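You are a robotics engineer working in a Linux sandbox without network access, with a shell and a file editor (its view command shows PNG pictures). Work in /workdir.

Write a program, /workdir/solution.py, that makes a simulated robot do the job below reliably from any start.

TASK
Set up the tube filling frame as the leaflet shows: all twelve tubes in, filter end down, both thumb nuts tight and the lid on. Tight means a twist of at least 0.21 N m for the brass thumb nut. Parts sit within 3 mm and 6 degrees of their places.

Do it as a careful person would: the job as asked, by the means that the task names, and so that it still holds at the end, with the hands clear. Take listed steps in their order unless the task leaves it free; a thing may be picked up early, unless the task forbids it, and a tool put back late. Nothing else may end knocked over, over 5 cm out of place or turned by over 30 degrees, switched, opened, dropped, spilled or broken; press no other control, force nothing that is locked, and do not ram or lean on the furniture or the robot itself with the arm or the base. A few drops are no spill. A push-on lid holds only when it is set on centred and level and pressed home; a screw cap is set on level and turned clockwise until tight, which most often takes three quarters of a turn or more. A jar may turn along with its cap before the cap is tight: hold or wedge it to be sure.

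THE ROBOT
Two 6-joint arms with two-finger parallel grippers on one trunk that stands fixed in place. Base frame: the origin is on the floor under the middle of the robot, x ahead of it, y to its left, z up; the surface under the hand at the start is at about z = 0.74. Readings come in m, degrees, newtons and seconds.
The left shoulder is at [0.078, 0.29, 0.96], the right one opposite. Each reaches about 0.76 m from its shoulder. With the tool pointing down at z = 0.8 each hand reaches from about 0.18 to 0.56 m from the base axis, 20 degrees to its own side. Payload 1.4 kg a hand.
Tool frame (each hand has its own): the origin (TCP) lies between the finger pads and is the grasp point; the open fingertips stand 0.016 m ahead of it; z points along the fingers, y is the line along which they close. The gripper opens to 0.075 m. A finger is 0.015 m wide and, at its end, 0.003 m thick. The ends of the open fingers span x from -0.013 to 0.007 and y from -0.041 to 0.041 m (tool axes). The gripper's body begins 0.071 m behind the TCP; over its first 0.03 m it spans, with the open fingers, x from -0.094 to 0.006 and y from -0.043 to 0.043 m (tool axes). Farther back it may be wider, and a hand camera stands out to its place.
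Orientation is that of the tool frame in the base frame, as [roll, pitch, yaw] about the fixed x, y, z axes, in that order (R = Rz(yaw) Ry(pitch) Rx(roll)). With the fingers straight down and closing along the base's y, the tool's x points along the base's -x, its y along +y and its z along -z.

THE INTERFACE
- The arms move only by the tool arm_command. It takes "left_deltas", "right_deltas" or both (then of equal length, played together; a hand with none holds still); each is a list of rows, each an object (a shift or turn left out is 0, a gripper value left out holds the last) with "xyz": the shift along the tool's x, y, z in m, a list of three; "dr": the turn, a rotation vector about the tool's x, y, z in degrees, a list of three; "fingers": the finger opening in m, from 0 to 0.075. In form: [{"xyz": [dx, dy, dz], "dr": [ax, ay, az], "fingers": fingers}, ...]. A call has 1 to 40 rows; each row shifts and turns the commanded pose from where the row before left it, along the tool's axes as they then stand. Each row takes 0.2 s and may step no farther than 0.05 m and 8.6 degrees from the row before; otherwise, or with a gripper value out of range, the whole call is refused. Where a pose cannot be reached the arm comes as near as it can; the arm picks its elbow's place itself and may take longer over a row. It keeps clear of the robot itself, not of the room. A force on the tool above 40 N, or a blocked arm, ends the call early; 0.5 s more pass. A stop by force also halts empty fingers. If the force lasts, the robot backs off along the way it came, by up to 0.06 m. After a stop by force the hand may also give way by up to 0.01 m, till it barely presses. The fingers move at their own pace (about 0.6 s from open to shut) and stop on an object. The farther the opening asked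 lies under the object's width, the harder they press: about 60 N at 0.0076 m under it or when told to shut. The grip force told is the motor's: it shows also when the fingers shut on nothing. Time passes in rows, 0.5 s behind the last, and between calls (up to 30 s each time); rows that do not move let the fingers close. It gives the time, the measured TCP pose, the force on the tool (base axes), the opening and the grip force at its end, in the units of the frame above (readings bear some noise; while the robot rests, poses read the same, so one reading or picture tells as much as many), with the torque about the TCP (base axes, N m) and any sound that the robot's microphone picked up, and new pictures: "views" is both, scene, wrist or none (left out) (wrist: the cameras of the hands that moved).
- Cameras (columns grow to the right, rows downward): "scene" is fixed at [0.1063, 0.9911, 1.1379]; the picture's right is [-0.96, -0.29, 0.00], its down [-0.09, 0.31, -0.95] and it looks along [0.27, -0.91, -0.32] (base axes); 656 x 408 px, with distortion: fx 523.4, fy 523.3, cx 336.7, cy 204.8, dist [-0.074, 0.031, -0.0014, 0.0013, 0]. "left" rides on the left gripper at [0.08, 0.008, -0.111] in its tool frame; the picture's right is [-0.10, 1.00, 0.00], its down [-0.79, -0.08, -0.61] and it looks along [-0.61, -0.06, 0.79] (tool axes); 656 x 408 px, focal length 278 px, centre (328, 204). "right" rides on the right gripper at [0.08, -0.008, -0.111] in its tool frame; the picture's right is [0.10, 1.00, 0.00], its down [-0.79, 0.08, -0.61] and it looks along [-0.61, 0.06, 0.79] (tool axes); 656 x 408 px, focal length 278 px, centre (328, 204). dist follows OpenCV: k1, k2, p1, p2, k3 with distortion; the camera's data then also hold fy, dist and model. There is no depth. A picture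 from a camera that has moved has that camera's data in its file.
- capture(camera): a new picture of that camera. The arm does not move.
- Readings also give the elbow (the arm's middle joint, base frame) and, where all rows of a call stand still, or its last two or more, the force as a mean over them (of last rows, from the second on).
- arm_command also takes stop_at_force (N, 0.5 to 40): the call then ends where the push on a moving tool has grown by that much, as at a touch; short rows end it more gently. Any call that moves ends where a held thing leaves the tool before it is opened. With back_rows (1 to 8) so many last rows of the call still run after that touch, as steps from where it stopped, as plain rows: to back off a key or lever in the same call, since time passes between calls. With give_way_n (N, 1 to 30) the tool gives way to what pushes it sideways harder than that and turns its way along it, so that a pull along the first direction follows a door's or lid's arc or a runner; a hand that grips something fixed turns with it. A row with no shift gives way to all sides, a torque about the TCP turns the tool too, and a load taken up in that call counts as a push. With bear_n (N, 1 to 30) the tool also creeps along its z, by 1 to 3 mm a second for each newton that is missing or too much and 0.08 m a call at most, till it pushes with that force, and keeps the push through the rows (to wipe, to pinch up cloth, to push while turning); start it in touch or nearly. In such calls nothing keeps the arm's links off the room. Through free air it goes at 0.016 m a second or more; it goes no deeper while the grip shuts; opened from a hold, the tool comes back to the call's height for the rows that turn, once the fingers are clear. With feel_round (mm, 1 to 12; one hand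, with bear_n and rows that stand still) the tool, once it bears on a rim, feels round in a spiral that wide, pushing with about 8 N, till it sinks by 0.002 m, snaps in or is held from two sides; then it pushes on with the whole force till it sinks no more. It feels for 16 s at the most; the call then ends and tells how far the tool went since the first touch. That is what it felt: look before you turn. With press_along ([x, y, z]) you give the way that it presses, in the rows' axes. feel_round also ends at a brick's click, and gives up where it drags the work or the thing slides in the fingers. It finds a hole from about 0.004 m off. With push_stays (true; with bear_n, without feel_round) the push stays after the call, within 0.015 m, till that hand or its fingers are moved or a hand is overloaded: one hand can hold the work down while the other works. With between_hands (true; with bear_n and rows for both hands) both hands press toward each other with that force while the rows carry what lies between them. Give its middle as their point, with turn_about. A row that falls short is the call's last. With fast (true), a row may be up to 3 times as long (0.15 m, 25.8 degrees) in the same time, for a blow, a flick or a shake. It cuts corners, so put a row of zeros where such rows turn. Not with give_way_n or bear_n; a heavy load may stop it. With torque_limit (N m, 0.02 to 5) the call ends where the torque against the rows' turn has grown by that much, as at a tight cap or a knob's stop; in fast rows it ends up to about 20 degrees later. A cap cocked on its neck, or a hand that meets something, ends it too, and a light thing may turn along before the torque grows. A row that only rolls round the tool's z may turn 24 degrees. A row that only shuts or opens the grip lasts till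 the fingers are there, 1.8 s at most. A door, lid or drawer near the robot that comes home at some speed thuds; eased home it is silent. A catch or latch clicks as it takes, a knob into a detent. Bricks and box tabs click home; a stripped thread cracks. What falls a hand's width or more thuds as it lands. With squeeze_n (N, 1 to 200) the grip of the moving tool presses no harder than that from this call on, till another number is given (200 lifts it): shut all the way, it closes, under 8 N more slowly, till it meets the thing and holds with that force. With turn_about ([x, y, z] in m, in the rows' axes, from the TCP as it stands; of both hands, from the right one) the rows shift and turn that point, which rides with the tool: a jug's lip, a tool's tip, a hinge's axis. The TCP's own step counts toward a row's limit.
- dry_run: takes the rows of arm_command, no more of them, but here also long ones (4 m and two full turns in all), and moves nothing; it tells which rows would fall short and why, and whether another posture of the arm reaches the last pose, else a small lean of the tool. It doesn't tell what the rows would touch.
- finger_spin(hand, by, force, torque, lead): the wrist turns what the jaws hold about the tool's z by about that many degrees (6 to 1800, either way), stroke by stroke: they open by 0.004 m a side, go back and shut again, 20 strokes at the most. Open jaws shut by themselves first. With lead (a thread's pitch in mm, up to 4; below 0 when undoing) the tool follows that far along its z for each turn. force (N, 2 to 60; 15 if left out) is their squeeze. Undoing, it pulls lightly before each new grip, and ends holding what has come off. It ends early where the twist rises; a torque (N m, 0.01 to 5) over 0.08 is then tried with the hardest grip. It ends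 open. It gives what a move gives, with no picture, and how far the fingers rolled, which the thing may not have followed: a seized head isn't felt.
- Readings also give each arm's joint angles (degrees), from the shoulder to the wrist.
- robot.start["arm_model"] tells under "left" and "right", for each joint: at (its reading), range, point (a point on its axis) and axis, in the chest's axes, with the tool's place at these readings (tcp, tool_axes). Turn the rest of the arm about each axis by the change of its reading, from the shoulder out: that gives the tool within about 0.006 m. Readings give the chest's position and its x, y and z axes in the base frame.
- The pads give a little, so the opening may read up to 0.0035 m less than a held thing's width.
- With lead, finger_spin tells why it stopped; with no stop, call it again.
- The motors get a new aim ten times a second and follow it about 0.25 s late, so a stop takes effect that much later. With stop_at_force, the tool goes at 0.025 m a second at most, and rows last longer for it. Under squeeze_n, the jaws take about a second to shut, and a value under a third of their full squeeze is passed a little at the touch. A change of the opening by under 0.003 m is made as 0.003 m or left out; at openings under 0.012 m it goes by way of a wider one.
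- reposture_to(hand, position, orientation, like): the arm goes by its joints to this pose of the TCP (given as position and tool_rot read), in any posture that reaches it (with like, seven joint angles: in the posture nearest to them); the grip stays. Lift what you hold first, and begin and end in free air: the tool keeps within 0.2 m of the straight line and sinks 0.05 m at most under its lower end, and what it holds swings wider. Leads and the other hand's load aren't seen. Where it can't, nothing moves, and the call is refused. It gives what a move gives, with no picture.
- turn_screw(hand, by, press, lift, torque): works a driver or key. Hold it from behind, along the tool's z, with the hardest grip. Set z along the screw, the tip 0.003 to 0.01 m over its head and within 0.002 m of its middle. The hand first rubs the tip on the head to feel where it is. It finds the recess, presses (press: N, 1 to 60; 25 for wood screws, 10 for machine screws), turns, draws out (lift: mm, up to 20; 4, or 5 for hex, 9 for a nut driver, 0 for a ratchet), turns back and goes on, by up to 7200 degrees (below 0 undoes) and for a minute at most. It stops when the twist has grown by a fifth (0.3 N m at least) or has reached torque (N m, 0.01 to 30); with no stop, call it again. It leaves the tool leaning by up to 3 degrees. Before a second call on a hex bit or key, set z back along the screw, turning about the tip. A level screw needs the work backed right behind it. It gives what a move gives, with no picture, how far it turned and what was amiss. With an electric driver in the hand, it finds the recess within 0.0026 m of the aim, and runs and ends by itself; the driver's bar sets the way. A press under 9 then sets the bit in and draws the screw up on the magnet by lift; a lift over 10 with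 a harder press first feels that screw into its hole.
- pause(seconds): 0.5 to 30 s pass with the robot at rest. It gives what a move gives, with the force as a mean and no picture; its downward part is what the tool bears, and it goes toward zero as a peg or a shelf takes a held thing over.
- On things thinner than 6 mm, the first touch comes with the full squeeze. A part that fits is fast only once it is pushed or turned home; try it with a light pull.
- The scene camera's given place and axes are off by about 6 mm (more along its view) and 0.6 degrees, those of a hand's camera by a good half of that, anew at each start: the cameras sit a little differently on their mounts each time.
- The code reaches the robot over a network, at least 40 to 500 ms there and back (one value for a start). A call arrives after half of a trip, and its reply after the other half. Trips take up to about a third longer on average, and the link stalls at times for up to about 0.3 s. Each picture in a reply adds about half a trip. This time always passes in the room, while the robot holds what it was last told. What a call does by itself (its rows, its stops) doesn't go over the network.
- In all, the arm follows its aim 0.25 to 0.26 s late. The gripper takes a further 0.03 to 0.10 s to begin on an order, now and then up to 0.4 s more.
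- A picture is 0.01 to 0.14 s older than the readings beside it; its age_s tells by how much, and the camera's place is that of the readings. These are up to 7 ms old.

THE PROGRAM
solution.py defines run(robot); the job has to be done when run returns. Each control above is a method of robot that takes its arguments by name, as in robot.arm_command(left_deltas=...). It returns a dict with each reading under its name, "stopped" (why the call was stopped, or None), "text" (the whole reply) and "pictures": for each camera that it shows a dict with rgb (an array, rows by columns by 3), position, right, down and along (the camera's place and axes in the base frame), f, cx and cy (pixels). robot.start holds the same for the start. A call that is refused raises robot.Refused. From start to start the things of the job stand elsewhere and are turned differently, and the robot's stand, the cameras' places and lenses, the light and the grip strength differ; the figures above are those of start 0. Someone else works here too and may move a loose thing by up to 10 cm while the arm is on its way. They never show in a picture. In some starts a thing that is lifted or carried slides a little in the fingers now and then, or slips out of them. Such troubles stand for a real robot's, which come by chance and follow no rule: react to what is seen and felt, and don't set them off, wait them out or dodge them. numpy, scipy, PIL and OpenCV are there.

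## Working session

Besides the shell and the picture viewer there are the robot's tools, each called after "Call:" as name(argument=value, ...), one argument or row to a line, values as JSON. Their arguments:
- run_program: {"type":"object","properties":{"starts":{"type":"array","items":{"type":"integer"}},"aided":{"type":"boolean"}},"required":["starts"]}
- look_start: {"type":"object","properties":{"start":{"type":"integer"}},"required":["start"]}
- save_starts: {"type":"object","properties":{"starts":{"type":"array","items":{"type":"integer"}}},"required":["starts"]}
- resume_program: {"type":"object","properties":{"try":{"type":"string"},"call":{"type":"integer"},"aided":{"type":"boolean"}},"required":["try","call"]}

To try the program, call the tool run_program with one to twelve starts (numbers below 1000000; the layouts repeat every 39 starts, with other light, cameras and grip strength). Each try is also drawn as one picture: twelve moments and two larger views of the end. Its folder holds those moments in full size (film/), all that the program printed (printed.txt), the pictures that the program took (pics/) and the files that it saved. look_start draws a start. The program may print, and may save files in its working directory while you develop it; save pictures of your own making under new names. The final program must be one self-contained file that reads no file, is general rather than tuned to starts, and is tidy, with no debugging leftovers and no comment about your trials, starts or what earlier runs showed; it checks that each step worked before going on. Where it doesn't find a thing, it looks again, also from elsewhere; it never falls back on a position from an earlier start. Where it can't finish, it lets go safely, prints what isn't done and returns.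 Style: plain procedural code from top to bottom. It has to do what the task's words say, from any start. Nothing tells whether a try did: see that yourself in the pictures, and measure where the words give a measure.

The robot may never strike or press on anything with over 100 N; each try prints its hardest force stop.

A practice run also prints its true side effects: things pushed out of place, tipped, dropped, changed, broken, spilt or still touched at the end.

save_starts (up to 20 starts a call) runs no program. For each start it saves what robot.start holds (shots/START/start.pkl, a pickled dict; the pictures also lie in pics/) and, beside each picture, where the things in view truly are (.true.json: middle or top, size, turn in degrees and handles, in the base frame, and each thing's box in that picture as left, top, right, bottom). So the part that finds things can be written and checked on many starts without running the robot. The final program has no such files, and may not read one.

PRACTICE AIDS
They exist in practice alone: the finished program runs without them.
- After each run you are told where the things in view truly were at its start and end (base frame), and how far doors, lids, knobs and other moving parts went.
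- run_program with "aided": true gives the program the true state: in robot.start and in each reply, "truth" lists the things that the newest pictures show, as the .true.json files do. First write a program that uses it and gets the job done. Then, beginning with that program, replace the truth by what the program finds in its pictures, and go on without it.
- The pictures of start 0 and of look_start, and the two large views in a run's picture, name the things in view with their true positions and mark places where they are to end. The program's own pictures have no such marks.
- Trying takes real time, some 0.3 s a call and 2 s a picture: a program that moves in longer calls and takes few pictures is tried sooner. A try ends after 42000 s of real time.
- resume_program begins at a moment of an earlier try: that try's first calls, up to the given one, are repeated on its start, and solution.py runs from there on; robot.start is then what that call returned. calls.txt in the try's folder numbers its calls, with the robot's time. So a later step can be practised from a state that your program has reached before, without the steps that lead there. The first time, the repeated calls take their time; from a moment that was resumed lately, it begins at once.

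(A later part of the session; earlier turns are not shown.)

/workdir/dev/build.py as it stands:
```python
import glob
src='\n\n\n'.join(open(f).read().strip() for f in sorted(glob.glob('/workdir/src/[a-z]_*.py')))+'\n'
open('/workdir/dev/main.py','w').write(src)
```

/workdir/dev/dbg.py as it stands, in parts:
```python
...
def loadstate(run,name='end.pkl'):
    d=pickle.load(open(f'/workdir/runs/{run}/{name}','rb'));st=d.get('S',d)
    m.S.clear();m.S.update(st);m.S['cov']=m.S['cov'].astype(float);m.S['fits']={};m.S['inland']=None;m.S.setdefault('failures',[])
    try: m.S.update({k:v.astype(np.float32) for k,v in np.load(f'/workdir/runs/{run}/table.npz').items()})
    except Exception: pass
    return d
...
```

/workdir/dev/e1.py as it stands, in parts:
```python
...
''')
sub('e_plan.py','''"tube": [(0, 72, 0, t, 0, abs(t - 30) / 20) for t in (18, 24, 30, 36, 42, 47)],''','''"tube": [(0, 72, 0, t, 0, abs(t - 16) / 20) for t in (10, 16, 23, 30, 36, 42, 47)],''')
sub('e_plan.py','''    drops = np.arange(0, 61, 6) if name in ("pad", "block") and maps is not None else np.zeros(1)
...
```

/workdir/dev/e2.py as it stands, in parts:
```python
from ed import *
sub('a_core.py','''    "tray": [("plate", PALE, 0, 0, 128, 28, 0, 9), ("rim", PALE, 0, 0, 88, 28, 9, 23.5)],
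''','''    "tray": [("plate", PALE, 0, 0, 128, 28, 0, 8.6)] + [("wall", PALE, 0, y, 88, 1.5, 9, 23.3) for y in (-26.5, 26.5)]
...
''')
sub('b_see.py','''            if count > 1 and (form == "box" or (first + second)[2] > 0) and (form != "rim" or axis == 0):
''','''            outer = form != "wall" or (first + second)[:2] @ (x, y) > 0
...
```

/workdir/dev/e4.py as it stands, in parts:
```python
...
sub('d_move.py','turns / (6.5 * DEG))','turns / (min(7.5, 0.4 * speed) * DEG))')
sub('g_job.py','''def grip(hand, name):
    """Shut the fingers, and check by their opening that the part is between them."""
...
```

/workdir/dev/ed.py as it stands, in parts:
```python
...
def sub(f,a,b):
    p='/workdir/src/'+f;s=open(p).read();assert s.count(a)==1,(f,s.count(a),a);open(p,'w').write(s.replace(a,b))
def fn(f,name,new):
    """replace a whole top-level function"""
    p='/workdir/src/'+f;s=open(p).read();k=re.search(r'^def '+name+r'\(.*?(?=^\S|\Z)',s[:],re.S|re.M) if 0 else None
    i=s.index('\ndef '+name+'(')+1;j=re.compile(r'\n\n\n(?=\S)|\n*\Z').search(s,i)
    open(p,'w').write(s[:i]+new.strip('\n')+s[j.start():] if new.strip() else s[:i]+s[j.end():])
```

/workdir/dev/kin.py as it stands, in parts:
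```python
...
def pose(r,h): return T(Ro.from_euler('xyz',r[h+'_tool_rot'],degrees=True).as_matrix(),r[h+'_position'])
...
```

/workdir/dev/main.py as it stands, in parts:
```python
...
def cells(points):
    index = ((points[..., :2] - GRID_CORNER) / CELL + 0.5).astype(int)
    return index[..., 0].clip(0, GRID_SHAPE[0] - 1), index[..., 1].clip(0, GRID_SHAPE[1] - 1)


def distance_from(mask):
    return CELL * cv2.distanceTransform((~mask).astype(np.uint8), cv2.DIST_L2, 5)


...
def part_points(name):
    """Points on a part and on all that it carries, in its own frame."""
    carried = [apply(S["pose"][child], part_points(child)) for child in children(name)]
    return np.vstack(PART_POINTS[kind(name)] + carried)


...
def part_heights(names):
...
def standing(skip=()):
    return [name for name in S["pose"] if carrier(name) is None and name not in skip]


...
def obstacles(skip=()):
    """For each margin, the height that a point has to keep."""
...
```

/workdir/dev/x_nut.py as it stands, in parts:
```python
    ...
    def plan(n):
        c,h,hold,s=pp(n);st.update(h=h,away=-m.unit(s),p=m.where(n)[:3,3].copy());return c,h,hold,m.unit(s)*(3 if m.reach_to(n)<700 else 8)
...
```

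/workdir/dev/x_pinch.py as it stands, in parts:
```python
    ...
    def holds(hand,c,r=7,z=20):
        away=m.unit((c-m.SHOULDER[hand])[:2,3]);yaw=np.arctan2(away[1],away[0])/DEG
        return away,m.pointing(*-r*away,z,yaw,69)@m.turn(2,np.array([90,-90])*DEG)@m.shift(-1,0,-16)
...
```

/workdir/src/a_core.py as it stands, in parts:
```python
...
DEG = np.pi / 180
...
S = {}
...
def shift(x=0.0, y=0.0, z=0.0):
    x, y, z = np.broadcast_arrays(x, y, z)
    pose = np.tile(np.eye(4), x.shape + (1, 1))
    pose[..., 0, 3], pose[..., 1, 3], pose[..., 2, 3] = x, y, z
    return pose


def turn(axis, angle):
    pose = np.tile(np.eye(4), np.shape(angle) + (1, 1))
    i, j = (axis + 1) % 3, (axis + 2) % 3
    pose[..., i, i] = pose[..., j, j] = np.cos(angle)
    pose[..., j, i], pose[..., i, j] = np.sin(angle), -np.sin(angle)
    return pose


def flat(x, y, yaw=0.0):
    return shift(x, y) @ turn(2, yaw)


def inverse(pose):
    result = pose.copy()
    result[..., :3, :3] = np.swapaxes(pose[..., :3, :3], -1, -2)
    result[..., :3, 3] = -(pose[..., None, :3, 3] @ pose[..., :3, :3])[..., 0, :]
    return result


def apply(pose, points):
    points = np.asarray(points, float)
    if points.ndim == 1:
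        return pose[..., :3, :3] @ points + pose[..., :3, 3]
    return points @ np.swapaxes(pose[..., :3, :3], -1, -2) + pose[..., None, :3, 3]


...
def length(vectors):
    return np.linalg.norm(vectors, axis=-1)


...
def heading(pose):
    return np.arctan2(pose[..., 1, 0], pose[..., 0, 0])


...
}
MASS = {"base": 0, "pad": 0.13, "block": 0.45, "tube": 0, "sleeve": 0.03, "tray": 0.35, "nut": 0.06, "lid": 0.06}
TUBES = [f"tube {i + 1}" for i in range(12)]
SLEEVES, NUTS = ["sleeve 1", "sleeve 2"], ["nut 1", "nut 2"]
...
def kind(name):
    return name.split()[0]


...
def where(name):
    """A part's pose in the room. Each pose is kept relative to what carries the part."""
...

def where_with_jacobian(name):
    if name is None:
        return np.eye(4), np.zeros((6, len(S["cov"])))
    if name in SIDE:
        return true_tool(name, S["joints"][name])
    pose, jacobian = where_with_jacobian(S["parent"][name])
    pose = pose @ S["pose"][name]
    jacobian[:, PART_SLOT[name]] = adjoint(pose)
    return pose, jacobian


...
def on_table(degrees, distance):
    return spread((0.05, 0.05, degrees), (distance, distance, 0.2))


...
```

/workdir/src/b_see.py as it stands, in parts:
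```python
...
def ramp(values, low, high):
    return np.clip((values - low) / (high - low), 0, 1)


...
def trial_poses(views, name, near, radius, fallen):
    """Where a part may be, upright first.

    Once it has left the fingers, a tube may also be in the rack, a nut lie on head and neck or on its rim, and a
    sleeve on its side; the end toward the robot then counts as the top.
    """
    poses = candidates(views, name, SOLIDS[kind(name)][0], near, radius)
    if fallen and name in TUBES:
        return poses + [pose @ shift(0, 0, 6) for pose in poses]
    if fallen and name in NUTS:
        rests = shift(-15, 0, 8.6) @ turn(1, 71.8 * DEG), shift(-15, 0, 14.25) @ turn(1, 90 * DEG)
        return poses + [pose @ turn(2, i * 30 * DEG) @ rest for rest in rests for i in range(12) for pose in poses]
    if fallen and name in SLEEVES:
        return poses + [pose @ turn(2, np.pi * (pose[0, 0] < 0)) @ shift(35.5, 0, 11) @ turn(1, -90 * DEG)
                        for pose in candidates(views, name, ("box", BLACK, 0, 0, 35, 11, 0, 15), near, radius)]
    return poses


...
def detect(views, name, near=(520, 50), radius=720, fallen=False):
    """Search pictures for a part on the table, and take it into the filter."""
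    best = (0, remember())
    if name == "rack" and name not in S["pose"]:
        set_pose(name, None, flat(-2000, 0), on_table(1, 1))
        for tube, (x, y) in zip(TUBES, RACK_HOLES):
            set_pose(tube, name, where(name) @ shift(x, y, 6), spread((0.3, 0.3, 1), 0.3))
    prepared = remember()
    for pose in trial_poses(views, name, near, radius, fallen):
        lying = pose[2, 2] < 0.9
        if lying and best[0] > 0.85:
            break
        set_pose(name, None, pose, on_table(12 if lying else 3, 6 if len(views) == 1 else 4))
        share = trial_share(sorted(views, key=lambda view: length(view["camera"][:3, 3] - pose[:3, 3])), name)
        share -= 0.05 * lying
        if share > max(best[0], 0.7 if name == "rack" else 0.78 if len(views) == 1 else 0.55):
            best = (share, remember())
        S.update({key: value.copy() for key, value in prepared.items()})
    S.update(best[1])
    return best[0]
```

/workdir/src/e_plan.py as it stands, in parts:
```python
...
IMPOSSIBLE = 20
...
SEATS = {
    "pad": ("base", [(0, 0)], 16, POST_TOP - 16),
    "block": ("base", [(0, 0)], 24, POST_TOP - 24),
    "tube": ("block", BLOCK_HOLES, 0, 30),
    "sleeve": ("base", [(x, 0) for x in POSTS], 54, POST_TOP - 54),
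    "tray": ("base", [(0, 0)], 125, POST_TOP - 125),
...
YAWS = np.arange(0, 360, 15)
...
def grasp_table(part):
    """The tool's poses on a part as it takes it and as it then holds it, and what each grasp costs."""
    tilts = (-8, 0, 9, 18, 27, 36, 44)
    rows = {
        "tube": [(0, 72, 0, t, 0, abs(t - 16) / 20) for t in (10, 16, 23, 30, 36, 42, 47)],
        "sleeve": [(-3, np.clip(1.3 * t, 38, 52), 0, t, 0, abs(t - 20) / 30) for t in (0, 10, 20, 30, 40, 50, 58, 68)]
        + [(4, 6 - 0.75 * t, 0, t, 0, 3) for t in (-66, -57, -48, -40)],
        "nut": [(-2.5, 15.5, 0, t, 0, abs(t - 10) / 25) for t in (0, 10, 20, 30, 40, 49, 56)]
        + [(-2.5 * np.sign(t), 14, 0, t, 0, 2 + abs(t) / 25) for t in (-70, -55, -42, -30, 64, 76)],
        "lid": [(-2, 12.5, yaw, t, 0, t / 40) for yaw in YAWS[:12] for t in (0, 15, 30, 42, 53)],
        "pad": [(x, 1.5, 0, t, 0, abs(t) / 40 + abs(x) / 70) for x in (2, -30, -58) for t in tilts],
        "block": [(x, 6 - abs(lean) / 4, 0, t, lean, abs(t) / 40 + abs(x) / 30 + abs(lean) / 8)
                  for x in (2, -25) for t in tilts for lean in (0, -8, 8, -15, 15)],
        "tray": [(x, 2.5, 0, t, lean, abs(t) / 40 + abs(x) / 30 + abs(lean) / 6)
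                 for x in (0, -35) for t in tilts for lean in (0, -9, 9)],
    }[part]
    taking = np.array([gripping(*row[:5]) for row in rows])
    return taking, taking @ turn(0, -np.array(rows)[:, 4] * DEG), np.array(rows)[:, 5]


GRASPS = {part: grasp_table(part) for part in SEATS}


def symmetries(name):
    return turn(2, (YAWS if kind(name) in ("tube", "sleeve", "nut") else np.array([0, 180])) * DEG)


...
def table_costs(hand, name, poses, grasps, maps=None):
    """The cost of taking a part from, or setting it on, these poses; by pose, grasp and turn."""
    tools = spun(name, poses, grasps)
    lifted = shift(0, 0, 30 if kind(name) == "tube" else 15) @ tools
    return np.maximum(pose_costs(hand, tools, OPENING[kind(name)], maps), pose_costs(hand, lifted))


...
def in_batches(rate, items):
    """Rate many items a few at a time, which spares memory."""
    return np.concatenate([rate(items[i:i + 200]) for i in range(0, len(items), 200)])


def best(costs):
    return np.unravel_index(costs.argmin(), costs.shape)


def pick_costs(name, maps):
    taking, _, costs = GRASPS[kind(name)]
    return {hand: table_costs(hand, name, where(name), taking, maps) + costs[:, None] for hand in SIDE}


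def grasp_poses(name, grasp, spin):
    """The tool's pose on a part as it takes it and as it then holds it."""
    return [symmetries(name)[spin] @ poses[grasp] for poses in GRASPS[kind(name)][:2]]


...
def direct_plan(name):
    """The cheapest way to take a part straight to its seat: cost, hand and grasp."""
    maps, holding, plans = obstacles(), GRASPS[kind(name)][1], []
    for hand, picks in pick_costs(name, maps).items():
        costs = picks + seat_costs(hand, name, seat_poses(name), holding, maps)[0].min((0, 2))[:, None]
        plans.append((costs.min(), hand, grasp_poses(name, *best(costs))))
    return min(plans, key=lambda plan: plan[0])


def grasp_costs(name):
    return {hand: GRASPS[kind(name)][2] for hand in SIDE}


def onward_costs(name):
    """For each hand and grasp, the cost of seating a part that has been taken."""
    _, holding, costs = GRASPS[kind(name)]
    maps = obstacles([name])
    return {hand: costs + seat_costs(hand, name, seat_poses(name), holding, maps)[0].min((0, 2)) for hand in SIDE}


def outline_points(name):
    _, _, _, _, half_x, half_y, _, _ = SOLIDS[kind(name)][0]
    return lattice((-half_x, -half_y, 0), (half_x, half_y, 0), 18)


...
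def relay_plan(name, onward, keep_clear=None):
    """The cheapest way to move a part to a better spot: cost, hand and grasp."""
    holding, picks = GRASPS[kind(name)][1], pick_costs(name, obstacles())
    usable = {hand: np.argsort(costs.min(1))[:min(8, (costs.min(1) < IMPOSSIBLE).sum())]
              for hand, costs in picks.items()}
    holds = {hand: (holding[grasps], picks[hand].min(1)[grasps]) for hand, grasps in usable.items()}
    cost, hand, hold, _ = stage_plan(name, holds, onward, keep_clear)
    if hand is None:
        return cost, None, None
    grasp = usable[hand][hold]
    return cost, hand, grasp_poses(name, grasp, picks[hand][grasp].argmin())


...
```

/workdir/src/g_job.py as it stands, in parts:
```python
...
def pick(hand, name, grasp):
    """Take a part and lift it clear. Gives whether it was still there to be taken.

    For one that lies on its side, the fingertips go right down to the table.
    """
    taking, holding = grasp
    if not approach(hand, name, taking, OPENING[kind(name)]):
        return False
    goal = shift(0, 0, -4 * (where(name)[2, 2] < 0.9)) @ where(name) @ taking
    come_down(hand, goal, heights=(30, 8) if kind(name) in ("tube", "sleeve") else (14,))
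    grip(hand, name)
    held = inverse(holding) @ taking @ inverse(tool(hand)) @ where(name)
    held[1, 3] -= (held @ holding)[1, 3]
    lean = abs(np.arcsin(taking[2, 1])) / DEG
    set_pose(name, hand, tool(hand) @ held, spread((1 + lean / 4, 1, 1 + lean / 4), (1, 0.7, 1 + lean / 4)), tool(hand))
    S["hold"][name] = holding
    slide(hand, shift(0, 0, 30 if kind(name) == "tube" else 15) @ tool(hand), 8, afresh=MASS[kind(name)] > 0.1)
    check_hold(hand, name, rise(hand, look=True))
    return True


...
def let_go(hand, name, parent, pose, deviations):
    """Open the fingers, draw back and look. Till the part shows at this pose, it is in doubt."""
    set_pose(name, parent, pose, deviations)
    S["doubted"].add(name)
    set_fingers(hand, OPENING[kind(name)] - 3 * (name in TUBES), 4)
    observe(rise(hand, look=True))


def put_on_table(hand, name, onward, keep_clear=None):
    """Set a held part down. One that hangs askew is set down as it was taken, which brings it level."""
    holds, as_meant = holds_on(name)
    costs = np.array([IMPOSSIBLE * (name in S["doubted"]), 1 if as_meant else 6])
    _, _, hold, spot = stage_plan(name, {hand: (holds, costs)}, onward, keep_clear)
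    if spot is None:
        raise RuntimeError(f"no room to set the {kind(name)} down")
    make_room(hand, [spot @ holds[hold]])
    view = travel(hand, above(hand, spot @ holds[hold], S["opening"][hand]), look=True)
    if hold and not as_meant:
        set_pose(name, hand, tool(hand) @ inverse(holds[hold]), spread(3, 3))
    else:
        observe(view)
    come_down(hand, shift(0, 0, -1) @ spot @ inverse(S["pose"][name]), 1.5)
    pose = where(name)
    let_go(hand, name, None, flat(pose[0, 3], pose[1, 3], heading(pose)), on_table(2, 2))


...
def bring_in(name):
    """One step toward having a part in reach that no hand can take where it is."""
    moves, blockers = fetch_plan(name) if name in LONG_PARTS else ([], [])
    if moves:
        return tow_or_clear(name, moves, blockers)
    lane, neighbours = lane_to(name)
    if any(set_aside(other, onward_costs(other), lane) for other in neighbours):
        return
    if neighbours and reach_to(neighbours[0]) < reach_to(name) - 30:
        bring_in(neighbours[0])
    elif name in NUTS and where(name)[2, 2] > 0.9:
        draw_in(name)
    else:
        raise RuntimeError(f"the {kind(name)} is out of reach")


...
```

```bash
cd /workdir; cat src/d_move.py | sed -n 1,180p; cat dev/harness.py; ls dev/x_*; cat dev/x_lie.py
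```

```text
# ---------------------------------------------------------------- moving

FRICTION = np.array([0.03, 0.22, 0.1, 0.4, 0.36, 0.45]) * DEG
STIFFNESS = np.array([80, 80, 80, 10, 10, 10])
ELBOW_SCATTER = 0.22 * DEG


def pointing(x, y, z, yaw, tilt=0, lean=0):
    """A tool pose with the fingers down, tilted away from the camera and leaning toward one finger (degrees)."""
    return shift(x, y, z) @ turn(2, yaw * DEG) @ turn(1, (180 - tilt) * DEG) @ turn(0, lean * DEG)


def control(name, **arguments):
    try:
        note_readings(getattr(S["robot"], name)(**arguments))
    except S["robot"].Refused as refusal:
        raise RuntimeError(f"the robot refuses: {refusal}") from refusal
    return S["reply"]


def command(hand, aims, fingers=None, look=False, **options):
    """Send rows that lead the commanded pose through these joint readings."""
    for start in range(0, len(aims), 40):
        poses = link_frames(hand, np.vstack([S["aim"][hand], aims[start:start + 40]]))[6]
        steps = [to_step(step) for step in inverse(poses[:-1]) @ poses[1:]]
        rows = [dict(xyz=(step[3:] / 1000).round(7).tolist(), dr=(step[:3] / DEG).round(5).tolist()) for step in steps]
        if fingers is not None and start == 0:
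            rows[0]["fingers"] = fingers / 1000
        views = "wrist" if look and start + 40 >= len(aims) else "none"
        reply = control("arm_command", **{hand + "_deltas": rows}, views=views, **options)
        S["aim"][hand] = aims[start:start + 40][-1]
        if reply["stopped"] or "out of reach" in reply["text"]:
            S["aim"][hand], S["slack"][hand], S["bias"][hand] = S["joints"][hand], np.zeros(6), np.zeros(6)
            if not reply["stopped"]:
                # as after a stop, make the commanded pose the measured one
                control("reposture_to", hand=hand, position=reply[hand + "_position"],
                        orientation=reply[hand + "_tool_rot"], like=reply[hand + "_joint angles"])
            if reply["stopped"] or np.any(np.round(steps, 6)):
                raise RuntimeError(reply["stopped"] or "out of reach")
    return picture(hand, reply["pictures"]) if look else None


def picture(hand, pictures=()):
    if hand not in pictures:
        pictures = S["robot"].capture(camera=hand)["pictures"]
    return make_view(hand, pictures[hand])


def set_fingers(hand, opening, rows=2, look=False, **options):
    return command(hand, np.tile(S["aim"][hand], (rows, 1)), opening, look, **options)


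def timed(hand, leg, speed):
    """One posture for each row of a leg, easing in and out."""
    poses = link_frames(hand, leg)[6]
    turns = np.arccos((((poses[1:, :3, :3] * poses[:-1, :3, :3]).sum((1, 2)) - 1) / 2).clip(-1, 1))
    gaps = np.maximum(length(np.diff(poses[:, :3, 3], axis=0)) / speed, turns / (min(7.5, 0.4 * speed) * DEG))
    gaps = np.maximum(gaps, abs(np.diff(leg, axis=0)).max(1) / (8 * DEG))
    progress = np.r_[0, np.cumsum(gaps + 1e-9)]
    for count in itertools.count(1):
        paces = np.minimum(1, np.minimum(np.arange(count) + 1, count - np.arange(count)) / 3)
        if paces.sum() >= progress[-1]:
            marks = np.cumsum(paces) / paces.sum() * progress[-1]
            return np.array([np.interp(marks, progress, column) for column in leg.T]).T


def drive(hand, readings, bias=None, rest=1, **options):
    """Move through joint readings, the first being the present ones, aiming ahead of the joints' friction.

    The aim keeps its present offset from the readings, unless another is given for the end.
    """
    offset, slack, aims = S["aim"][hand] - S["slack"][hand] - readings[0], S["slack"][hand], []
    offsets = np.linspace(offset, offset if bias is None else bias, len(readings))
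    for before, after, offset in zip(readings, readings[1:], offsets[1:]):
        slack = np.where(abs(after - before) > 0.01 * DEG, FRICTION * np.sign(after - before), slack)
        aims.append(after + offset + slack)
    S["slack"][hand] = slack
    return command(hand, np.clip(aims + aims[-1:] * rest, JOINT_LOW - 4 * DEG, JOINT_HIGH + 4 * DEG), **options)


def droop(hand, joints):
    """How far the aim has to lie beyond these readings to bear the hand's load."""
    return -gravity_torques(hand, joints, loads(hand)) / STIFFNESS


def learn_bias(hand):
    """At rest in free air, note how far the readings stay behind the aim."""
    lag = S["aim"][hand] - S["slack"][hand] - S["joints"][hand] - droop(hand, S["joints"][hand])
    S["bias"][hand] = (S["bias"][hand] + lag.clip(-3 * DEG, 3 * DEG)) / 2


def follow(hand, legs, speeds=40, afresh=False, **options):
    """Move along legs of true joint angles at so many mm a row. Afresh, the aim sheds what a touch has added."""
    angles = np.vstack([legs[0][:1]] + [timed(hand, *each) for each in zip(legs, np.broadcast_to(speeds, len(legs)))])
    if joint_room(hand, angles).min() < min(-4 * DEG, joint_room(hand, angles[0]) - 3 * DEG):
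        raise RuntimeError(f"the {hand} arm can't reach there")
    readings = np.array([readings_at(hand, each) for each in angles])
    return drive(hand, readings, S["bias"][hand] + droop(hand, readings[-1]) if afresh else None, **options)


def slide(hand, goal, speed=12, **options):
    """Move the tool straight to a pose."""
    return follow(hand, [straight(hand, tool(hand), goal)], speed, **options)


def travel(hand, goal, opening=None, look=False):
    """Move the tool to a pose by a free way, slowly near things. The fingers change their opening only in free air."""
    legs = route(hand, goal, S["opening"][hand] if opening is None else max(opening, S["opening"][hand]))
    legs = [(leg, speed) for leg, speed in zip(legs, [24] + [30 if children(hand) else 42] * (len(legs) - 2) + [16])
            if abs(leg[-1] - leg[0]).max() > 0.02 * DEG]
    if opening is not None and abs(opening - S["opening"][hand]) > 2 and len(legs) > 1:
        follow(hand, *zip(legs.pop(0)), rest=0)
    if not legs:
        return set_fingers(hand, opening, look=look)
    view = follow(hand, *zip(*legs), True, rest=2, fingers=opening, look=look)
    learn_bias(hand)
    return view


def rise(hand, look=False):
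    """Take the hand and its load up into free air."""
    if not any(ways(hand, [tool(hand)], S["opening"][hand])):
        follow(hand, [escape(hand)], 8, afresh=True)
    return travel(hand, above(hand, tool(hand), S["opening"][hand]), look=look)


def levers(hand, point):
    """How a point of the tool moves with each joint."""
    pose, jacobian = true_tool(hand, S["joints"][hand])
    twists = jacobian[:, ARM_SLOT[hand]][:, OFFSET]
    return np.cross(twists[:3].T, apply(pose, point)).T + twists[3:]


def bear(hand, force, point=(0, 0, 0)):
    """Stay in place and push with a force in N, by aiming as far beyond as the soft joints give."""
    joints = S["joints"][hand]
    bias = S["bias"][hand] + droop(hand, joints) + force @ levers(hand, point) / 1000 / STIFFNESS
    drive(hand, np.tile(joints, (6, 1)), bias)


def touches(hand):
    return S["reply"][hand + "_contact_force"][2] > 10


def creep(hand, point, miss):
    """Shift a point of the tool a little in free air, sparing the sticky wrist joints."""
    if touches(hand):
        raise RuntimeError(f"the {hand} hand has met something")
    arm = levers(hand, point)[:, :3]
    change = np.pad(np.linalg.solve(arm.T @ arm + 25 ** 2 * np.eye(3), arm.T @ miss), (0, 3))
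    if abs(change).max() > 15 * DEG:
        raise RuntimeError(f"the {hand} hand is far from its aim")
    drive(hand, S["joints"][hand] + np.linspace(0, change, 2 + int(length(miss) / 4)), rest=0)


def settle(hand, goal, point=(0, 0, 0), within=1.0, turned=1.5):
    """Correct the tool till a point of it is where the goal has it. Gives whether it was there already.

    The elbow comes to rest somewhere else after every move, so its share of the miss is only partly made up for.
    """
    for attempt in range(5):
        miss, scatter = apply(goal, point) - apply(tool(hand), point), ELBOW_SCATTER * levers(hand, point)[:, 2]
        weighted = np.linalg.solve(within ** 2 * np.diag([1, 1, 4]) + np.outer(scatter, scatter), miss)
        if length(to_step(inverse(tool(hand)) @ goal)[:3]) > turned * DEG and attempt < 3:
            slide(hand, goal, 4, rest=2)
        elif miss @ weighted > 1:
            creep(hand, point, 0.9 * miss - 0.35 * scatter * (scatter @ weighted))
        else:
            return attempt == 0
    return False


def park(hand):
    goal = pointing(230, 440 * SIDE[hand], 270, 35 * SIDE[hand])
    if length(tool(hand)[:3, 3] - goal[:3, 3]) > 40:
        travel(hand, goal)


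# ---------------------------------------------------------------- looking

"""dev wrapper: logs calls, snapshots the state at each picture, traces functions"""
import resource,pickle,shutil,time,sys,importlib.util,traceback,numpy as np,cv2,os,glob
np.set_printoptions(precision=1,suppress=True,linewidth=200)
TRUE={'filling frame base':'base','red rubber pad':'pad','white tube block':'block','black sleeve':'sleeve','cork-tipped tube':'tube','funnel tray':'tray','yellow lid':'lid','brass thumb nut':'nut','wooden tube rack':'rack'}
class Proxy:
    def __init__(s,robot,m): s.r=robot;s.m=m;s.n=0;s.start=robot.start;s.Refused=robot.Refused;s.f=open('log.pkl','wb');s.t=0
    def __getattr__(s,k):
        def call(**a):
            r=getattr(s.r,k)(**a);s.n+=1;s.t=r.get('time_s',s.t)
            pickle.dump(dict(n=s.n,call=k,args=a,reply={x:y for x,y in r.items() if x not in('pictures','arm_model')},aim=dict(s.m.S['aim']),slack=dict(s.m.S['slack'])),s.f);s.f.flush()
            odd=[l for l in r.get('text','').split('\n') if l and not l.startswith(('left_','right_','chest','time_s','taken','truth','stops so far')) and 'joints allow' not in l and 'picture' not in l and 'camera' not in l]
            if odd: s.m.trace('  !',' | '.join(odd).replace('(the readings are from after the stop); the commanded pose is now the measured one','')[:200])
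            return r
        return call
def state(m): 
    S=m.S;return {k:(S[k].astype(np.float32) if k=='cov' else S[k]) for k in S if k not in('robot','fits','ground','inland','chances','reply','views')}
def brief(a):
    if isinstance(a,np.ndarray):
        if a.shape==(4,4): return f'<{a[0,3]:.0f},{a[1,3]:.0f},{a[2,3]:.0f}>'
        return np.array2string(a,precision=1) if a.size<5 else f'#{len(a)}'
    if isinstance(a,dict): return '{}' if 'shown' not in a else ''
    if isinstance(a,(list,tuple)): return '('+','.join(brief(x) for x in a[:4])+')'
    if callable(a): return getattr(a,'__name__','f')
    if isinstance(a,(float,np.floating)): return f'{a:.1f}'
    return str(a)
TRACED='persist draw_in pick put_in_frame put_on_table tow haul thread let_go locate confirm search tighten stroke watch_over recover grip forget detect tow_or_clear'.split()
def load(robot,src='/workdir/dev/main.py'):
    shutil.copy(src,'main_used.py');sp=importlib.util.spec_from_file_location('main','main_used.py');m=importlib.util.module_from_spec(sp);sp.loader.exec_module(m)
    P=Proxy(robot,m);tf=open('trace.txt','w');os.makedirs('snap',exist_ok=True);os.makedirs('ck',exist_ok=True);m.count=0;depth=[0]
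    def trace(*a): print(f'c{P.n} p{m.count} t{P.t:.0f}',' '*depth[0],*a,file=tf,flush=True)
    m.trace=trace;mv=m.make_view
    def make_view(hand,pic):
        m.count+=1;cv2.imwrite(f'snap/{m.count:03d}.png',pic['rgb'][...,::-1])
        pickle.dump(dict(S=state(m),hand=hand,call=P.n,pic={k:v for k,v in pic.items() if k!='rgb'},truth=m.S['reply'].get('truth')),open(f'snap/{m.count:03d}.pkl','wb'))
        return mv(hand,pic)
    m.make_view=make_view;mt=m.map_table
    def map_table(v):
        mt(v);np.savez_compressed('table.npz',**{k:m.S[k].astype(np.float16) for k in('ground','inland')})
    m.map_table=map_table
    def wrap(name):
        f=getattr(m,name)
        def g(*a,**k):
            if name=='detect' and not m.S.get('surveyed'): return f(*a,**k)
            trace(name,*[brief(x) for x in a]);depth[0]+=1
            if name=='persist': m.S['surveyed']=1;pickle.dump(dict(S=state(m),done=list(m.done)),open(f'ck/{P.n}.pkl','wb'))
            try: r=f(*a,**k)
            except RuntimeError as e:
                if not getattr(e,'told',0): trace('RAISE',str(e)[:70]);e.told=1
                raise
            finally: depth[0]-=1
            if name in('grip','haul','stroke'): h=a[0];R=m.S['reply'];trace(' =',r and (round(r[0],1),' '.join(f'{x:.2f}' for x in r[1])),f"open {m.S['opening'][h]:.1f} {'grip' if name=='grip' else 'G'} {R[h+'_finger_force']} F",R[h+'_contact_force'],'T',R[h+'_torque'])
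            if name=='detect': trace(' =',round(r,2))
            return r
        g.__name__=name;setattr(m,name,g)
    for n in TRACED:
        if hasattr(m,n): wrap(n)
    ob=m.observe
    def observe(v):
        r=ob(v);sh=lambda s:' '.join(sorted(n.replace(' ','').replace('tube','t').replace('sleeve','s') for n in s))
        bad=set(m.S['pose'])-v['shown']-v['hidden'];held=''
        for h in m.SIDE:
            for n in m.children(h):
                held+=f" held {n} {'ok' if n in v['shown'] else 'hid' if n in v['hidden'] else 'BAD'} {brief(m.where(n)[:3,3])}"
        trace(' see',v['hand'][0],len(v['shown']),'bad:',sh(bad),held);return r
    m.observe=observe
    se=m.seat_errors
    def seat_errors(name,seat):
        r=se(name,seat);h=m.carrier(name);k=m.kind(name);d=m.where(name)[:3,3]-(m.where(m.SEATS[k][0])@seat)[:3,3]-(0,0,m.SEATS[k][3])
        rad=m.unit((m.where(name)-m.SHOULDER[h])[:3,3]*(1,1,0));B=np.array([rad,np.cross((0,0,1),rad),(0,0,1)])
        trace(' err',k,B@d,f'side {r[0]:.1f} top {r[1]-m.SEATS[k][3]:.1f}','F',(B@m.S['reply'][h+'_contact_force']));return r
    m.seat_errors=seat_errors
    m.done=[]
    if os.environ.get('SKIPLOST','0')=='1':
        srch=m.search
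        def search(name):
            if m.kind(name)!='tube': return srch(name)
            trace('LOST',name);m.set_pose(name,'block',m.where('block')@m.shift(0,-300,-900),m.spread(.1,.1))
        m.search=search
    return m,P
def save(m,name='end.pkl'): pickle.dump(state(m),open(name,'wb'))
def restore(m,P,run,call):
    d=pickle.load(open(f'/workdir/runs/{run}/ck/{call}.pkl','rb'));m.S.clear();m.S.update(d['S']);m.S.setdefault('lead',{});m.S.setdefault('failures',[]);m.S.setdefault('posture',(None,np.zeros(6)));m.S.update(robot=P,fits={},cov=m.S['cov'].astype(float))
    shutil.copy(f'/workdir/runs/{run}/table.npz','table.npz');m.S.update({k:v.astype(np.float32) for k,v in np.load('table.npz').items()})
    m.note_readings(P.start);m.done[:]=d['done'];P.n=call
def do_audit(m,name):
    m.wrap=lambda a:(a+np.pi)%(2*np.pi)-np.pi;m.joints_for=lambda h,p:m.readings_at(h,m.true_joints(h,p))
    _,hand,tools=m.stroke_plan(name);g=tools[len(tools)//2];U=lambda:m.upright(name)
    m.make_room(hand,U()@tools);m.approach(hand,name,m.inverse(m.where(name))@U()@g,39);m.come_down(hand,U()@g);m.settle(hand,U()@g,within=1.2)
    m.grip(hand,name,True);t0=m.tool(hand);c=U();out=[]
    for a in (1,2,3,4,5,6,7,8,10,12):
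        m.drive(hand,np.array([m.S['joints'][hand] if a==1 else q,q:=m.joints_for(hand,c@m.turn(2,-a*m.DEG)@m.inverse(c)@t0)]),rest=2) if a==1 else m.command(hand,np.tile(m.S['aim'][hand]-q+(q:=m.joints_for(hand,c@m.turn(2,-a*m.DEG)@m.inverse(c)@t0)),(3,1)))
        out.append(f"{np.degrees(m.wrap(m.heading(t0)-m.heading(m.tool(hand)))):.1f}:{m.S['reply'][hand+'_torque'][2]:.2f}")
    m.trace('AUDIT',f'tilt {np.degrees(np.arccos(-g[2,2])):.0f}',' '.join(out))
    m.set_fingers(hand,39,3);m.travel(hand,m.above(hand,m.tool(hand),39))
def job(robot,upto=None,resume=None,before=None,tubes=12,tight=True,audit=False):
    m,P=load(robot)
    if resume: restore(m,P,*resume)
    else: m.begin(P)
    if upto: m.STEPS=m.STEPS[:m.STEPS.index(upto)+1]
    m.STEPS=[x for x in m.STEPS if x not in m.TUBES[tubes:] and (tight or not x.startswith('tight'))]
    m.print=lambda *a:m.trace('PRINT',' '.join(map(str,a))[:50])
    try:
        if before: before(m,P)
        if audit and 'lid' in m.STEPS:
            m.STEPS.remove('lid');m.assemble(m.done);m.STEPS.append('lid')
            try: do_audit(m,'nut 1')
            except RuntimeError as e: m.trace('AUDITFAIL',e);m.recover()
        m.assemble(m.done)
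        for h in m.SIDE: m.withdraw(h)
    except RuntimeError as e: print('FAILED',e)
    except Exception: print(traceback.format_exc()[-900:])
    save(m);print('done to',m.done[-1:],P.n,'calls',round(P.t),'s',round(time.process_time()),'cpu',sum('Trying' in l for l in open('trace.txt')),'retries',resource.getrusage(0).ru_maxrss>>10,'MB')
    return m,P
dev/x_false.py
dev/x_lie.py
dev/x_nut.py
dev/x_pinch.py
import numpy as np
def before(m,P):
    n='sleeve 1';g=np.random.default_rng(1);m.clear_doubts()
    for k in range(9):
        try:
            m.clear_doubts()
            if m.where(n)[2,2]>.9: print('standing');break
            c,h,gr=m.relay_plan(n,m.grasp_costs(n))
            if h is None: print('no plan');break
            try:
                if not m.pick(h,n,gr): continue
            except RuntimeError as e:
                print(k,'alarm',e);m.recover()
                if not m.carrier(n): continue
            H=m.S['hold'][n];Q=m.inverse(m.S['pose'][n]);m.observe(m.picture(h));Q=m.inverse(m.S['pose'][n])
            print(k,'T',round(np.degrees(np.arccos(-H[2,2]))),'open',round(m.S['opening'][h],1),(m.to_step(m.inverse(H)@Q)*np.r_[[57.3]*3,1,1,1]).round(1),'dz',round((m.where(n)@Q)[2,3]-(m.where(n)@H)[2,3],1))
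            if k==8: m.put_on_table(h,n,m.grasp_costs(n));print('up',n in m.S['doubted']);break
            for _ in range(500):
                spot=m.flat(g.uniform(420,560),g.uniform(430,520),g.uniform(-90,90)*m.DEG)@m.shift(35.5,0,11)@m.turn(1,-90*m.DEG)
                sp=[s for s in (spot,spot@m.turn(2,np.pi)) if m.table_costs(h,n,s,H[None],m.obstacles([n]))[0,0]<5]
                if not sp: continue
                old=m.remember();m.set_pose(n,None,sp[0],m.on_table(1,1));ok=m.relay_plan(n,m.grasp_costs(n))[1];m.S.update(old)
                if ok: break
            spot=sp[0];m.travel(h,m.above(h,spot@Q,22));m.come_down(h,spot@Q,1.5);m.let_go(h,n,None,spot,m.on_table(4,4))
        except RuntimeError as e: print(k,'X',e);m.recover()
    raise RuntimeError('end')
```

```bash
cd /workdir/dev; export PYTHONPATH=.:$PYTHONPATH; cp -r ../src ../v/src_058; grep -n "\[2, 2\] [<>] 0.9" ../src/*.py; python3 - <<'E'
from ed import *
sub('a_core.py','''MASS = {"base"''','''# how a sleeve lies on its side, and a nut on head and neck or on its rim
RESTS = {
    "sleeve": [shift(35.5, 0, 11) @ turn(1, -90 * DEG)],
    "nut": [shift(-15, 0, 8.6) @ turn(1, 71.8 * DEG), shift(-15, 0, 14.25) @ turn(1, 90 * DEG)],
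}
MASS = {"base"''')
sub('a_core.py','''def where_with_jacobian(name):''','''def on_its_side(pose):
    return pose[2, 2] < 0.9


def where_with_jacobian(name):''')
sub('b_see.py','''    Once it has left the fingers, a tube may also be in the rack, a nut lie on head and neck or on its rim, and a
    sleeve on its side; the end toward the robot then counts as the top.
''','''    Once it has left the fingers, a tube may also be in the rack, and a nut or a sleeve lie on its side.
    Of a sleeve, the end toward the robot then counts as the top.
''')
sub('b_see.py','''        rests = shift(-15, 0, 8.6) @ turn(1, 71.8 * DEG), shift(-15, 0, 14.25) @ turn(1, 90 * DEG)
        return poses + [pose @ turn(2, i * 30 * DEG) @ rest for rest in rests for i in range(12) for pose in poses]
''','''        return poses + [pose @ turn(2, yaw * DEG) @ rest
                        for rest in RESTS["nut"] for yaw in range(0, 360, 30) for pose in poses]
''')
sub('b_see.py','''@ shift(35.5, 0, 11) @ turn(1, -90 * DEG)
''','''@ RESTS["sleeve"][0]
''')
sub('b_see.py','lying = pose[2, 2] < 0.9','lying = on_its_side(pose)')
sub('e_plan.py','''    tilts = (-8, 0, 9, 18, 27, 36, 44)
''','''    tilts = (-8, 0, 9, 18, 27, 36, 44)
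    across = np.outer((1, -1), (32, 40, 48, 56, 66, 78, 90, 102, 114, 124, 132, 140)).ravel()
''')
sub('e_plan.py','''        "nut": [(-2.5, 15.5,''','''        # the shallow ones leave room over the table for the hand to lean
        "lying sleeve": [(np.sign(t) * (depth - 6 * abs(np.cos(t * DEG))) - 10 * np.sin(t * DEG), 33, 0, t, 0,
                          (8 - depth) / 1.5 + (t < 0) + abs(abs(t) - 55) / 40) for t in across for depth in (8, 3, -2)],
        "nut": [(-2.5, 15.5,''')
sub('e_plan.py','''GRASPS = {part: grasp_table(part) for part in SEATS}
''','''GRASPS = {part: grasp_table(part) for part in [*SEATS, "lying sleeve"]}


def grasps_on(name):
    """The grasps for a part as it now stands or lies."""
    return GRASPS["lying sleeve" if name in SLEEVES and on_its_side(where(name)) else kind(name)]
''')
sub('e_plan.py','''    taking, _, costs = GRASPS[kind(name)]
    return {hand: table_costs''','''    taking, _, costs = grasps_on(name)
    return {hand: table_costs''')
sub('e_plan.py','for poses in GRASPS[kind(name)][:2]]','for poses in grasps_on(name)[:2]]')
sub('e_plan.py','obstacles(), GRASPS[kind(name)][1], []','obstacles(), grasps_on(name)[1], []')
sub('e_plan.py','holding, picks = GRASPS[kind(name)][1], pick_costs','holding, picks = grasps_on(name)[1], pick_costs')
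fn('e_plan.py','stage_plan','''def table_spots(name, lying, keep_clear):
    """Free poses for a part on the table, and what they cost for being cramped, near the edge or far to go."""
    blocked = (part_heights(standing([name])) > 0) | (S["ground"] > 0)
    room, long = distance_from(blocked if keep_clear is None else blocked | keep_clear), len(symmetries(name)) == 2
    yaws = YAWS[::2] if lying else np.arange(0, 180, 10) if long else np.zeros(1)
    spots = flat(*np.meshgrid(np.arange(200, 720, 18), np.arange(-600, 720, 24), yaws * DEG)).reshape(-1, 4, 4)
    if lying:
        spots = spots @ RESTS[kind(name)][0]
    index = cells(apply(spots, part_points(name)[::11] if lying else outline_points(name)))
    gaps, inland = room[index].min(1), S["inland"][index].min(1) - 40 * lying
    costs = 2 * ramp(gaps, 65, 15) ** 2 + 2 * ramp(inland, 30, -10) ** 2
    costs = costs + length(spots[:, :2, 3] - where(name)[:2, 3]) / 600
    return (each[(gaps > 16) & (inland > (-10 if long else 12))] for each in (spots, costs))


def stage_plan(name, holds, onward, keep_clear=None, lying=False):
    """The best spot on the table to set a part on: cost, hand, number of the hold, and the part's pose there.

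    For each hand, holds gives the tool's poses on the held part and their costs.
    A sleeve or nut that can't be stood up from these is laid where a better hold can be had.
    """
    taking, maps = GRASPS[kind(name)][0], obstacles([name])
    spots, extra = table_spots(name, lying, keep_clear)

    def rate(chosen, maps):
        sets = [(hand, table_costs(hand, name, spots[chosen], poses, maps) + costs[:, None])
                for hand, (poses, costs) in holds.items() if len(poses)]
        takes = [(table_costs(hand, name, spots[chosen], taking[costs <= costs.min() + 4], maps).min(2)
                  + costs[costs <= costs.min() + 4]).min(1) for hand, costs in onward.items()]
        return sets, extra[chosen] + np.min([costs.min((1, 2)) for _, costs in sets], 0) + 0.5 * np.min(takes, 0)

    plans = [(np.inf, None, None, None)]
    if not len(spots) or not any(len(poses) for poses, _ in holds.values()):
        return plans[0]
    totals = in_batches(lambda chosen: rate(chosen, None)[1], np.arange(len(spots)))
    for spot in np.argsort(totals)[:150]:
        if totals[spot] + 0.5 > min(plan[0] for plan in plans):
            break
        sets, total = rate([spot], maps)
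        hand, costs = min(sets, key=lambda each: each[1].min())
        if costs.min() < IMPOSSIBLE:
            _, hold, spin = best(costs)
            plans.append((total[0], hand, hold, spots[spot] @ symmetries(name)[spin]))
    if len(plans) == 1 and kind(name) in RESTS and not lying:
        return stage_plan(name, holds, grasp_costs(name), keep_clear, True)
    return min(plans, key=lambda plan: plan[0])
''')
sub('g_job.py','-4 * (where(name)[2, 2] < 0.9)','-4 * on_its_side(where(name))')
sub('g_job.py','name in NUTS and where(name)[2, 2] > 0.9','name in NUTS and not on_its_side(where(name))')
sub('g_job.py','''    pose = where(name)
    let_go(hand, name, None, flat(pose[0, 3], pose[1, 3], heading(pose)), on_table(2, 2))
''','''    reached = flat(*where(name)[:2, 3], heading(where(name) @ inverse(spot))) @ shift(*-spot[:2, 3]) @ spot
    let_go(hand, name, None, reached, on_table(2, 2))
''')
import build
E
cat > t113.py <<'E'
from dbg import *
import sys
for run in ('058_start1150','058_start1152'):
    loadstate(run,'end.pkl');n='sleeve 2';t=time.time()
    c,h,g=m.direct_plan(n);print(run,'direct',c,h,time.time()-t)
    def show(h,g):
        T=m.where(n)@g[0];print('  tool z',T[:3,2],'y',T[:3,1],'rel tilt',np.degrees(np.arccos(-g[0][2,2])),'tcp',T[:3,3])
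    if c<20: show(h,g)
    t=time.time();c,h,g=m.relay_plan(n,m.onward_costs(n));print(' relay',c,h,time.time()-t)
    if h:
        show(h,g);r=m.stage_plan(n,{h:(g[1][None],np.zeros(1))},m.onward_costs(n));print(r[0],r[3][:3,3],r[3][:3,2])
E
python3 t113.py
```

```text
../src/b_see.py:518:        lying = pose[2, 2] < 0.9
../src/g_job.py:58:    goal = shift(0, 0, -4 * (where(name)[2, 2] < 0.9)) @ where(name) @ taking
../src/g_job.py:304:    elif name in NUTS and where(name)[2, 2] > 0.9:
058_start1150 direct 21.521951264897943 right 0.7927577495574951
 relay 7.594427012449694 right 0.7978332042694092
  tool z [ 0.56 -0.54 -0.62] y [0.8  0.54 0.26] rel tilt 40.00000000000001 tcp [ 694.34 -248.39   22.42]
1.1678924066812897 [ 596. -264.    0.] [0. 0. 1.]
058_start1152 direct 20.599082157031205 right 1.3042449951171875
 relay 5.195073002046872 right 19.180433988571167
  tool z [-0.36  0.2  -0.91] y [-0.48 -0.88  0.  ] rel tilt 114.00000000000001 tcp [264.86  26.99  19.84]
1.8335810762070746 [295.26 -65.75  11.  ] [0.87 0.5  0.  ]
```

```bash
cd /workdir/dev; cat sim.py; cat wrapper.py; sed -n '/^def assemble/,$p' ../src/h_end.py
```

```text
"""kinematic dry run of the whole job on a saved survey"""
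import sys,build
from dbg import *
from mock import Mock
import types,traceback
def first(run):
    import glob,os
    c=sorted(int(os.path.basename(f)[:-4]) for f in glob.glob(f'/workdir/runs/{run}/ck/*.pkl'))
    return f'ck/{c[0]}.pkl' if c else 'end.pkl'
def dry(run,verbose=0,mutate=None):
    loadstate(run,first(run));label=mutate() if mutate else run;m.S.update(lead={},hold={},failures=[],posture=(None,np.zeros(6)));R=Mock(m,0);S=m.S;S.update(robot=R,doubted=set(),last={},random=np.random.default_rng(0))
    for h in m.SIDE:
        P=m.link_frames(h,S['joints'][h])[6];R.r[h+'_position']=list((P[:3,3]+(0,0,740))/1000);R.r[h+'_tool_rot']=list(m.Rotation.from_matrix(P[:3,:3]).as_euler('xyz',degrees=True));R.r[h+'_opening']=0;R.r[h+'_torque']=[0,0,.5]
    m.FRICTION[:]=0;m.STIFFNESS[:]=10**8;m.note_readings(R.r);S['aim']=dict(S['joints']);S['bias']={h:np.zeros(6) for h in m.SIDE};S['slack']={h:np.zeros(6) for h in m.SIDE}
    log=[];m.print=lambda *a:log.append('RETRY('+str(a[1])+')')
    m.make_view=lambda h,p:dict(hand=h)
    def observe(v): v.update(shown=set(m.PARTS),hidden=set());S['doubted'].clear();return v
    m.observe=observe
    def grip(h,n,f=0): R.r[h+'_opening']=m.WIDTH[m.kind(n)]/1000;S['opening'][h]=m.WIDTH[m.kind(n)]
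    m.grip=grip
    def wrap(name,f):
        o=ORIG.setdefault(name,getattr(m,name))
        def g(*a,**k):
            r=o(*a,**k);t=f(r,*a)
            if t: log.append(t)
            return r
        setattr(m,name,g)
    wrap('draw_in',lambda r,n:f'draw{m.length((m.where(n)-m.SHOULDER["right"])[:2,3]):.0f}')
    sf=ORIG.setdefault('set_fingers',m.set_fingers)
    m.set_fingers=lambda h,o,*a,**k:sf(h,12 if o==0 and k.get('squeeze_n')==20 else o,*a,**k)
    wrap('tow',lambda r,n,p,w,pa:f'tow:{n}{len(pa)*12-12}')
    wrap('put_on_table',lambda r,h,n,*a:f'stage:{h[0]}{n}')
    wrap('put_in_frame',lambda r,h,n:r and m.kind(n)!='tube' and f'{h[0]}:{n}'+(f'(drop{S["drop"]:.0f})' if S.get("drop") else ''))
    o=ORIG.setdefault('let_go',m.let_go)
    def let_go(h,n,par,pose,dev): S['drop']=max(0,round(m.where(n)[2,3]-pose[2,3]));return o(h,n,par,pose,dev)
    m.let_go=let_go
    t=time.time();ims=[topview(label)];ok=True
    try:
        m.persist(m.station_base);log.append(f'st{m.station_costs(m.where("base")[None])[0]:.1f}');b=m.where('base');ims=None
        for n in ['pad','block']+['tube']*12+m.SLEEVES+['tray']+m.NUTS+['lid']:
            m.persist(m.advance,m.next_tube() if n=='tube' else n)
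            for k in m.NUTS if n=='nut 2' else ():
                h,poses=m.stroke_plan(k)[1:];log.append(h and f'{h[0]}{len(poses)}');m.persist(m.tighten,k)
        for h in m.SIDE: m.withdraw(h)
    except Exception as e:
        ok=False;log.append(f'FAIL {n if "n" in dir() else ""} {e}')
        if verbose or not isinstance(e,RuntimeError): traceback.print_exc()
    print(label,f'{time.time()-t:.0f}s {__import__("resource").getrusage(0).ru_maxrss>>10}M {R.calls}c',' '.join(map(str,log)),flush=True)
    fin=topview(label);pickle.dump({k:v for k,v in S.items() if k!='robot'},open('/tmp/simend.pkl','wb'));b=m.where('base');loadstate(run,first(run));mutate and mutate()
    return topview(label,[('base',b,(255,255,255))]) if ok else fin
ORIG={}
if __name__=='__main__':
    mont([dry(r,len(sys.argv)==2) for r in sys.argv[1:]],2,'/workdir/v/m.png')
import sys;sys.path.insert(0,'/workdir/dev')
import harness
def run(robot): harness.job(robot)
def assemble(done):
    """Do the leaflet's steps, and note each one that is done."""
    if "survey" not in done:
        survey()
        done.append("survey")
    for step in STEPS[len(done):]:
        if step == "base":
            persist(station_base)
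        elif step.startswith("tight"):
            persist(tighten, step[6:])
        else:
            persist(advance, next_tube() if kind(step) == "tube" else step)
        done.append(step)


def withdraw(hand):
    """Set down what a hand still holds, and take it away from the work."""
    free_hand(hand)
    set_down_strays(children(OTHER[hand]))
    park(hand)


STEPS = ["survey", "base", "pad", "block"] + TUBES + SLEEVES + ["tray"] + NUTS + ["tight " + n for n in NUTS] + ["lid"]


def run(robot):
    begin(robot)
    done = []
    try:
        assemble(done)
    except MISHAPS as mishap:
        print("Giving up:", mishap, "- not done:", ", ".join(STEPS[len(done):]))
    for hand in sorted(SIDE, key=children, reverse=True):
        try:
            withdraw(hand)
        except MISHAPS as mishap:
            print(f"The {hand} hand isn't clear:", mishap)
```

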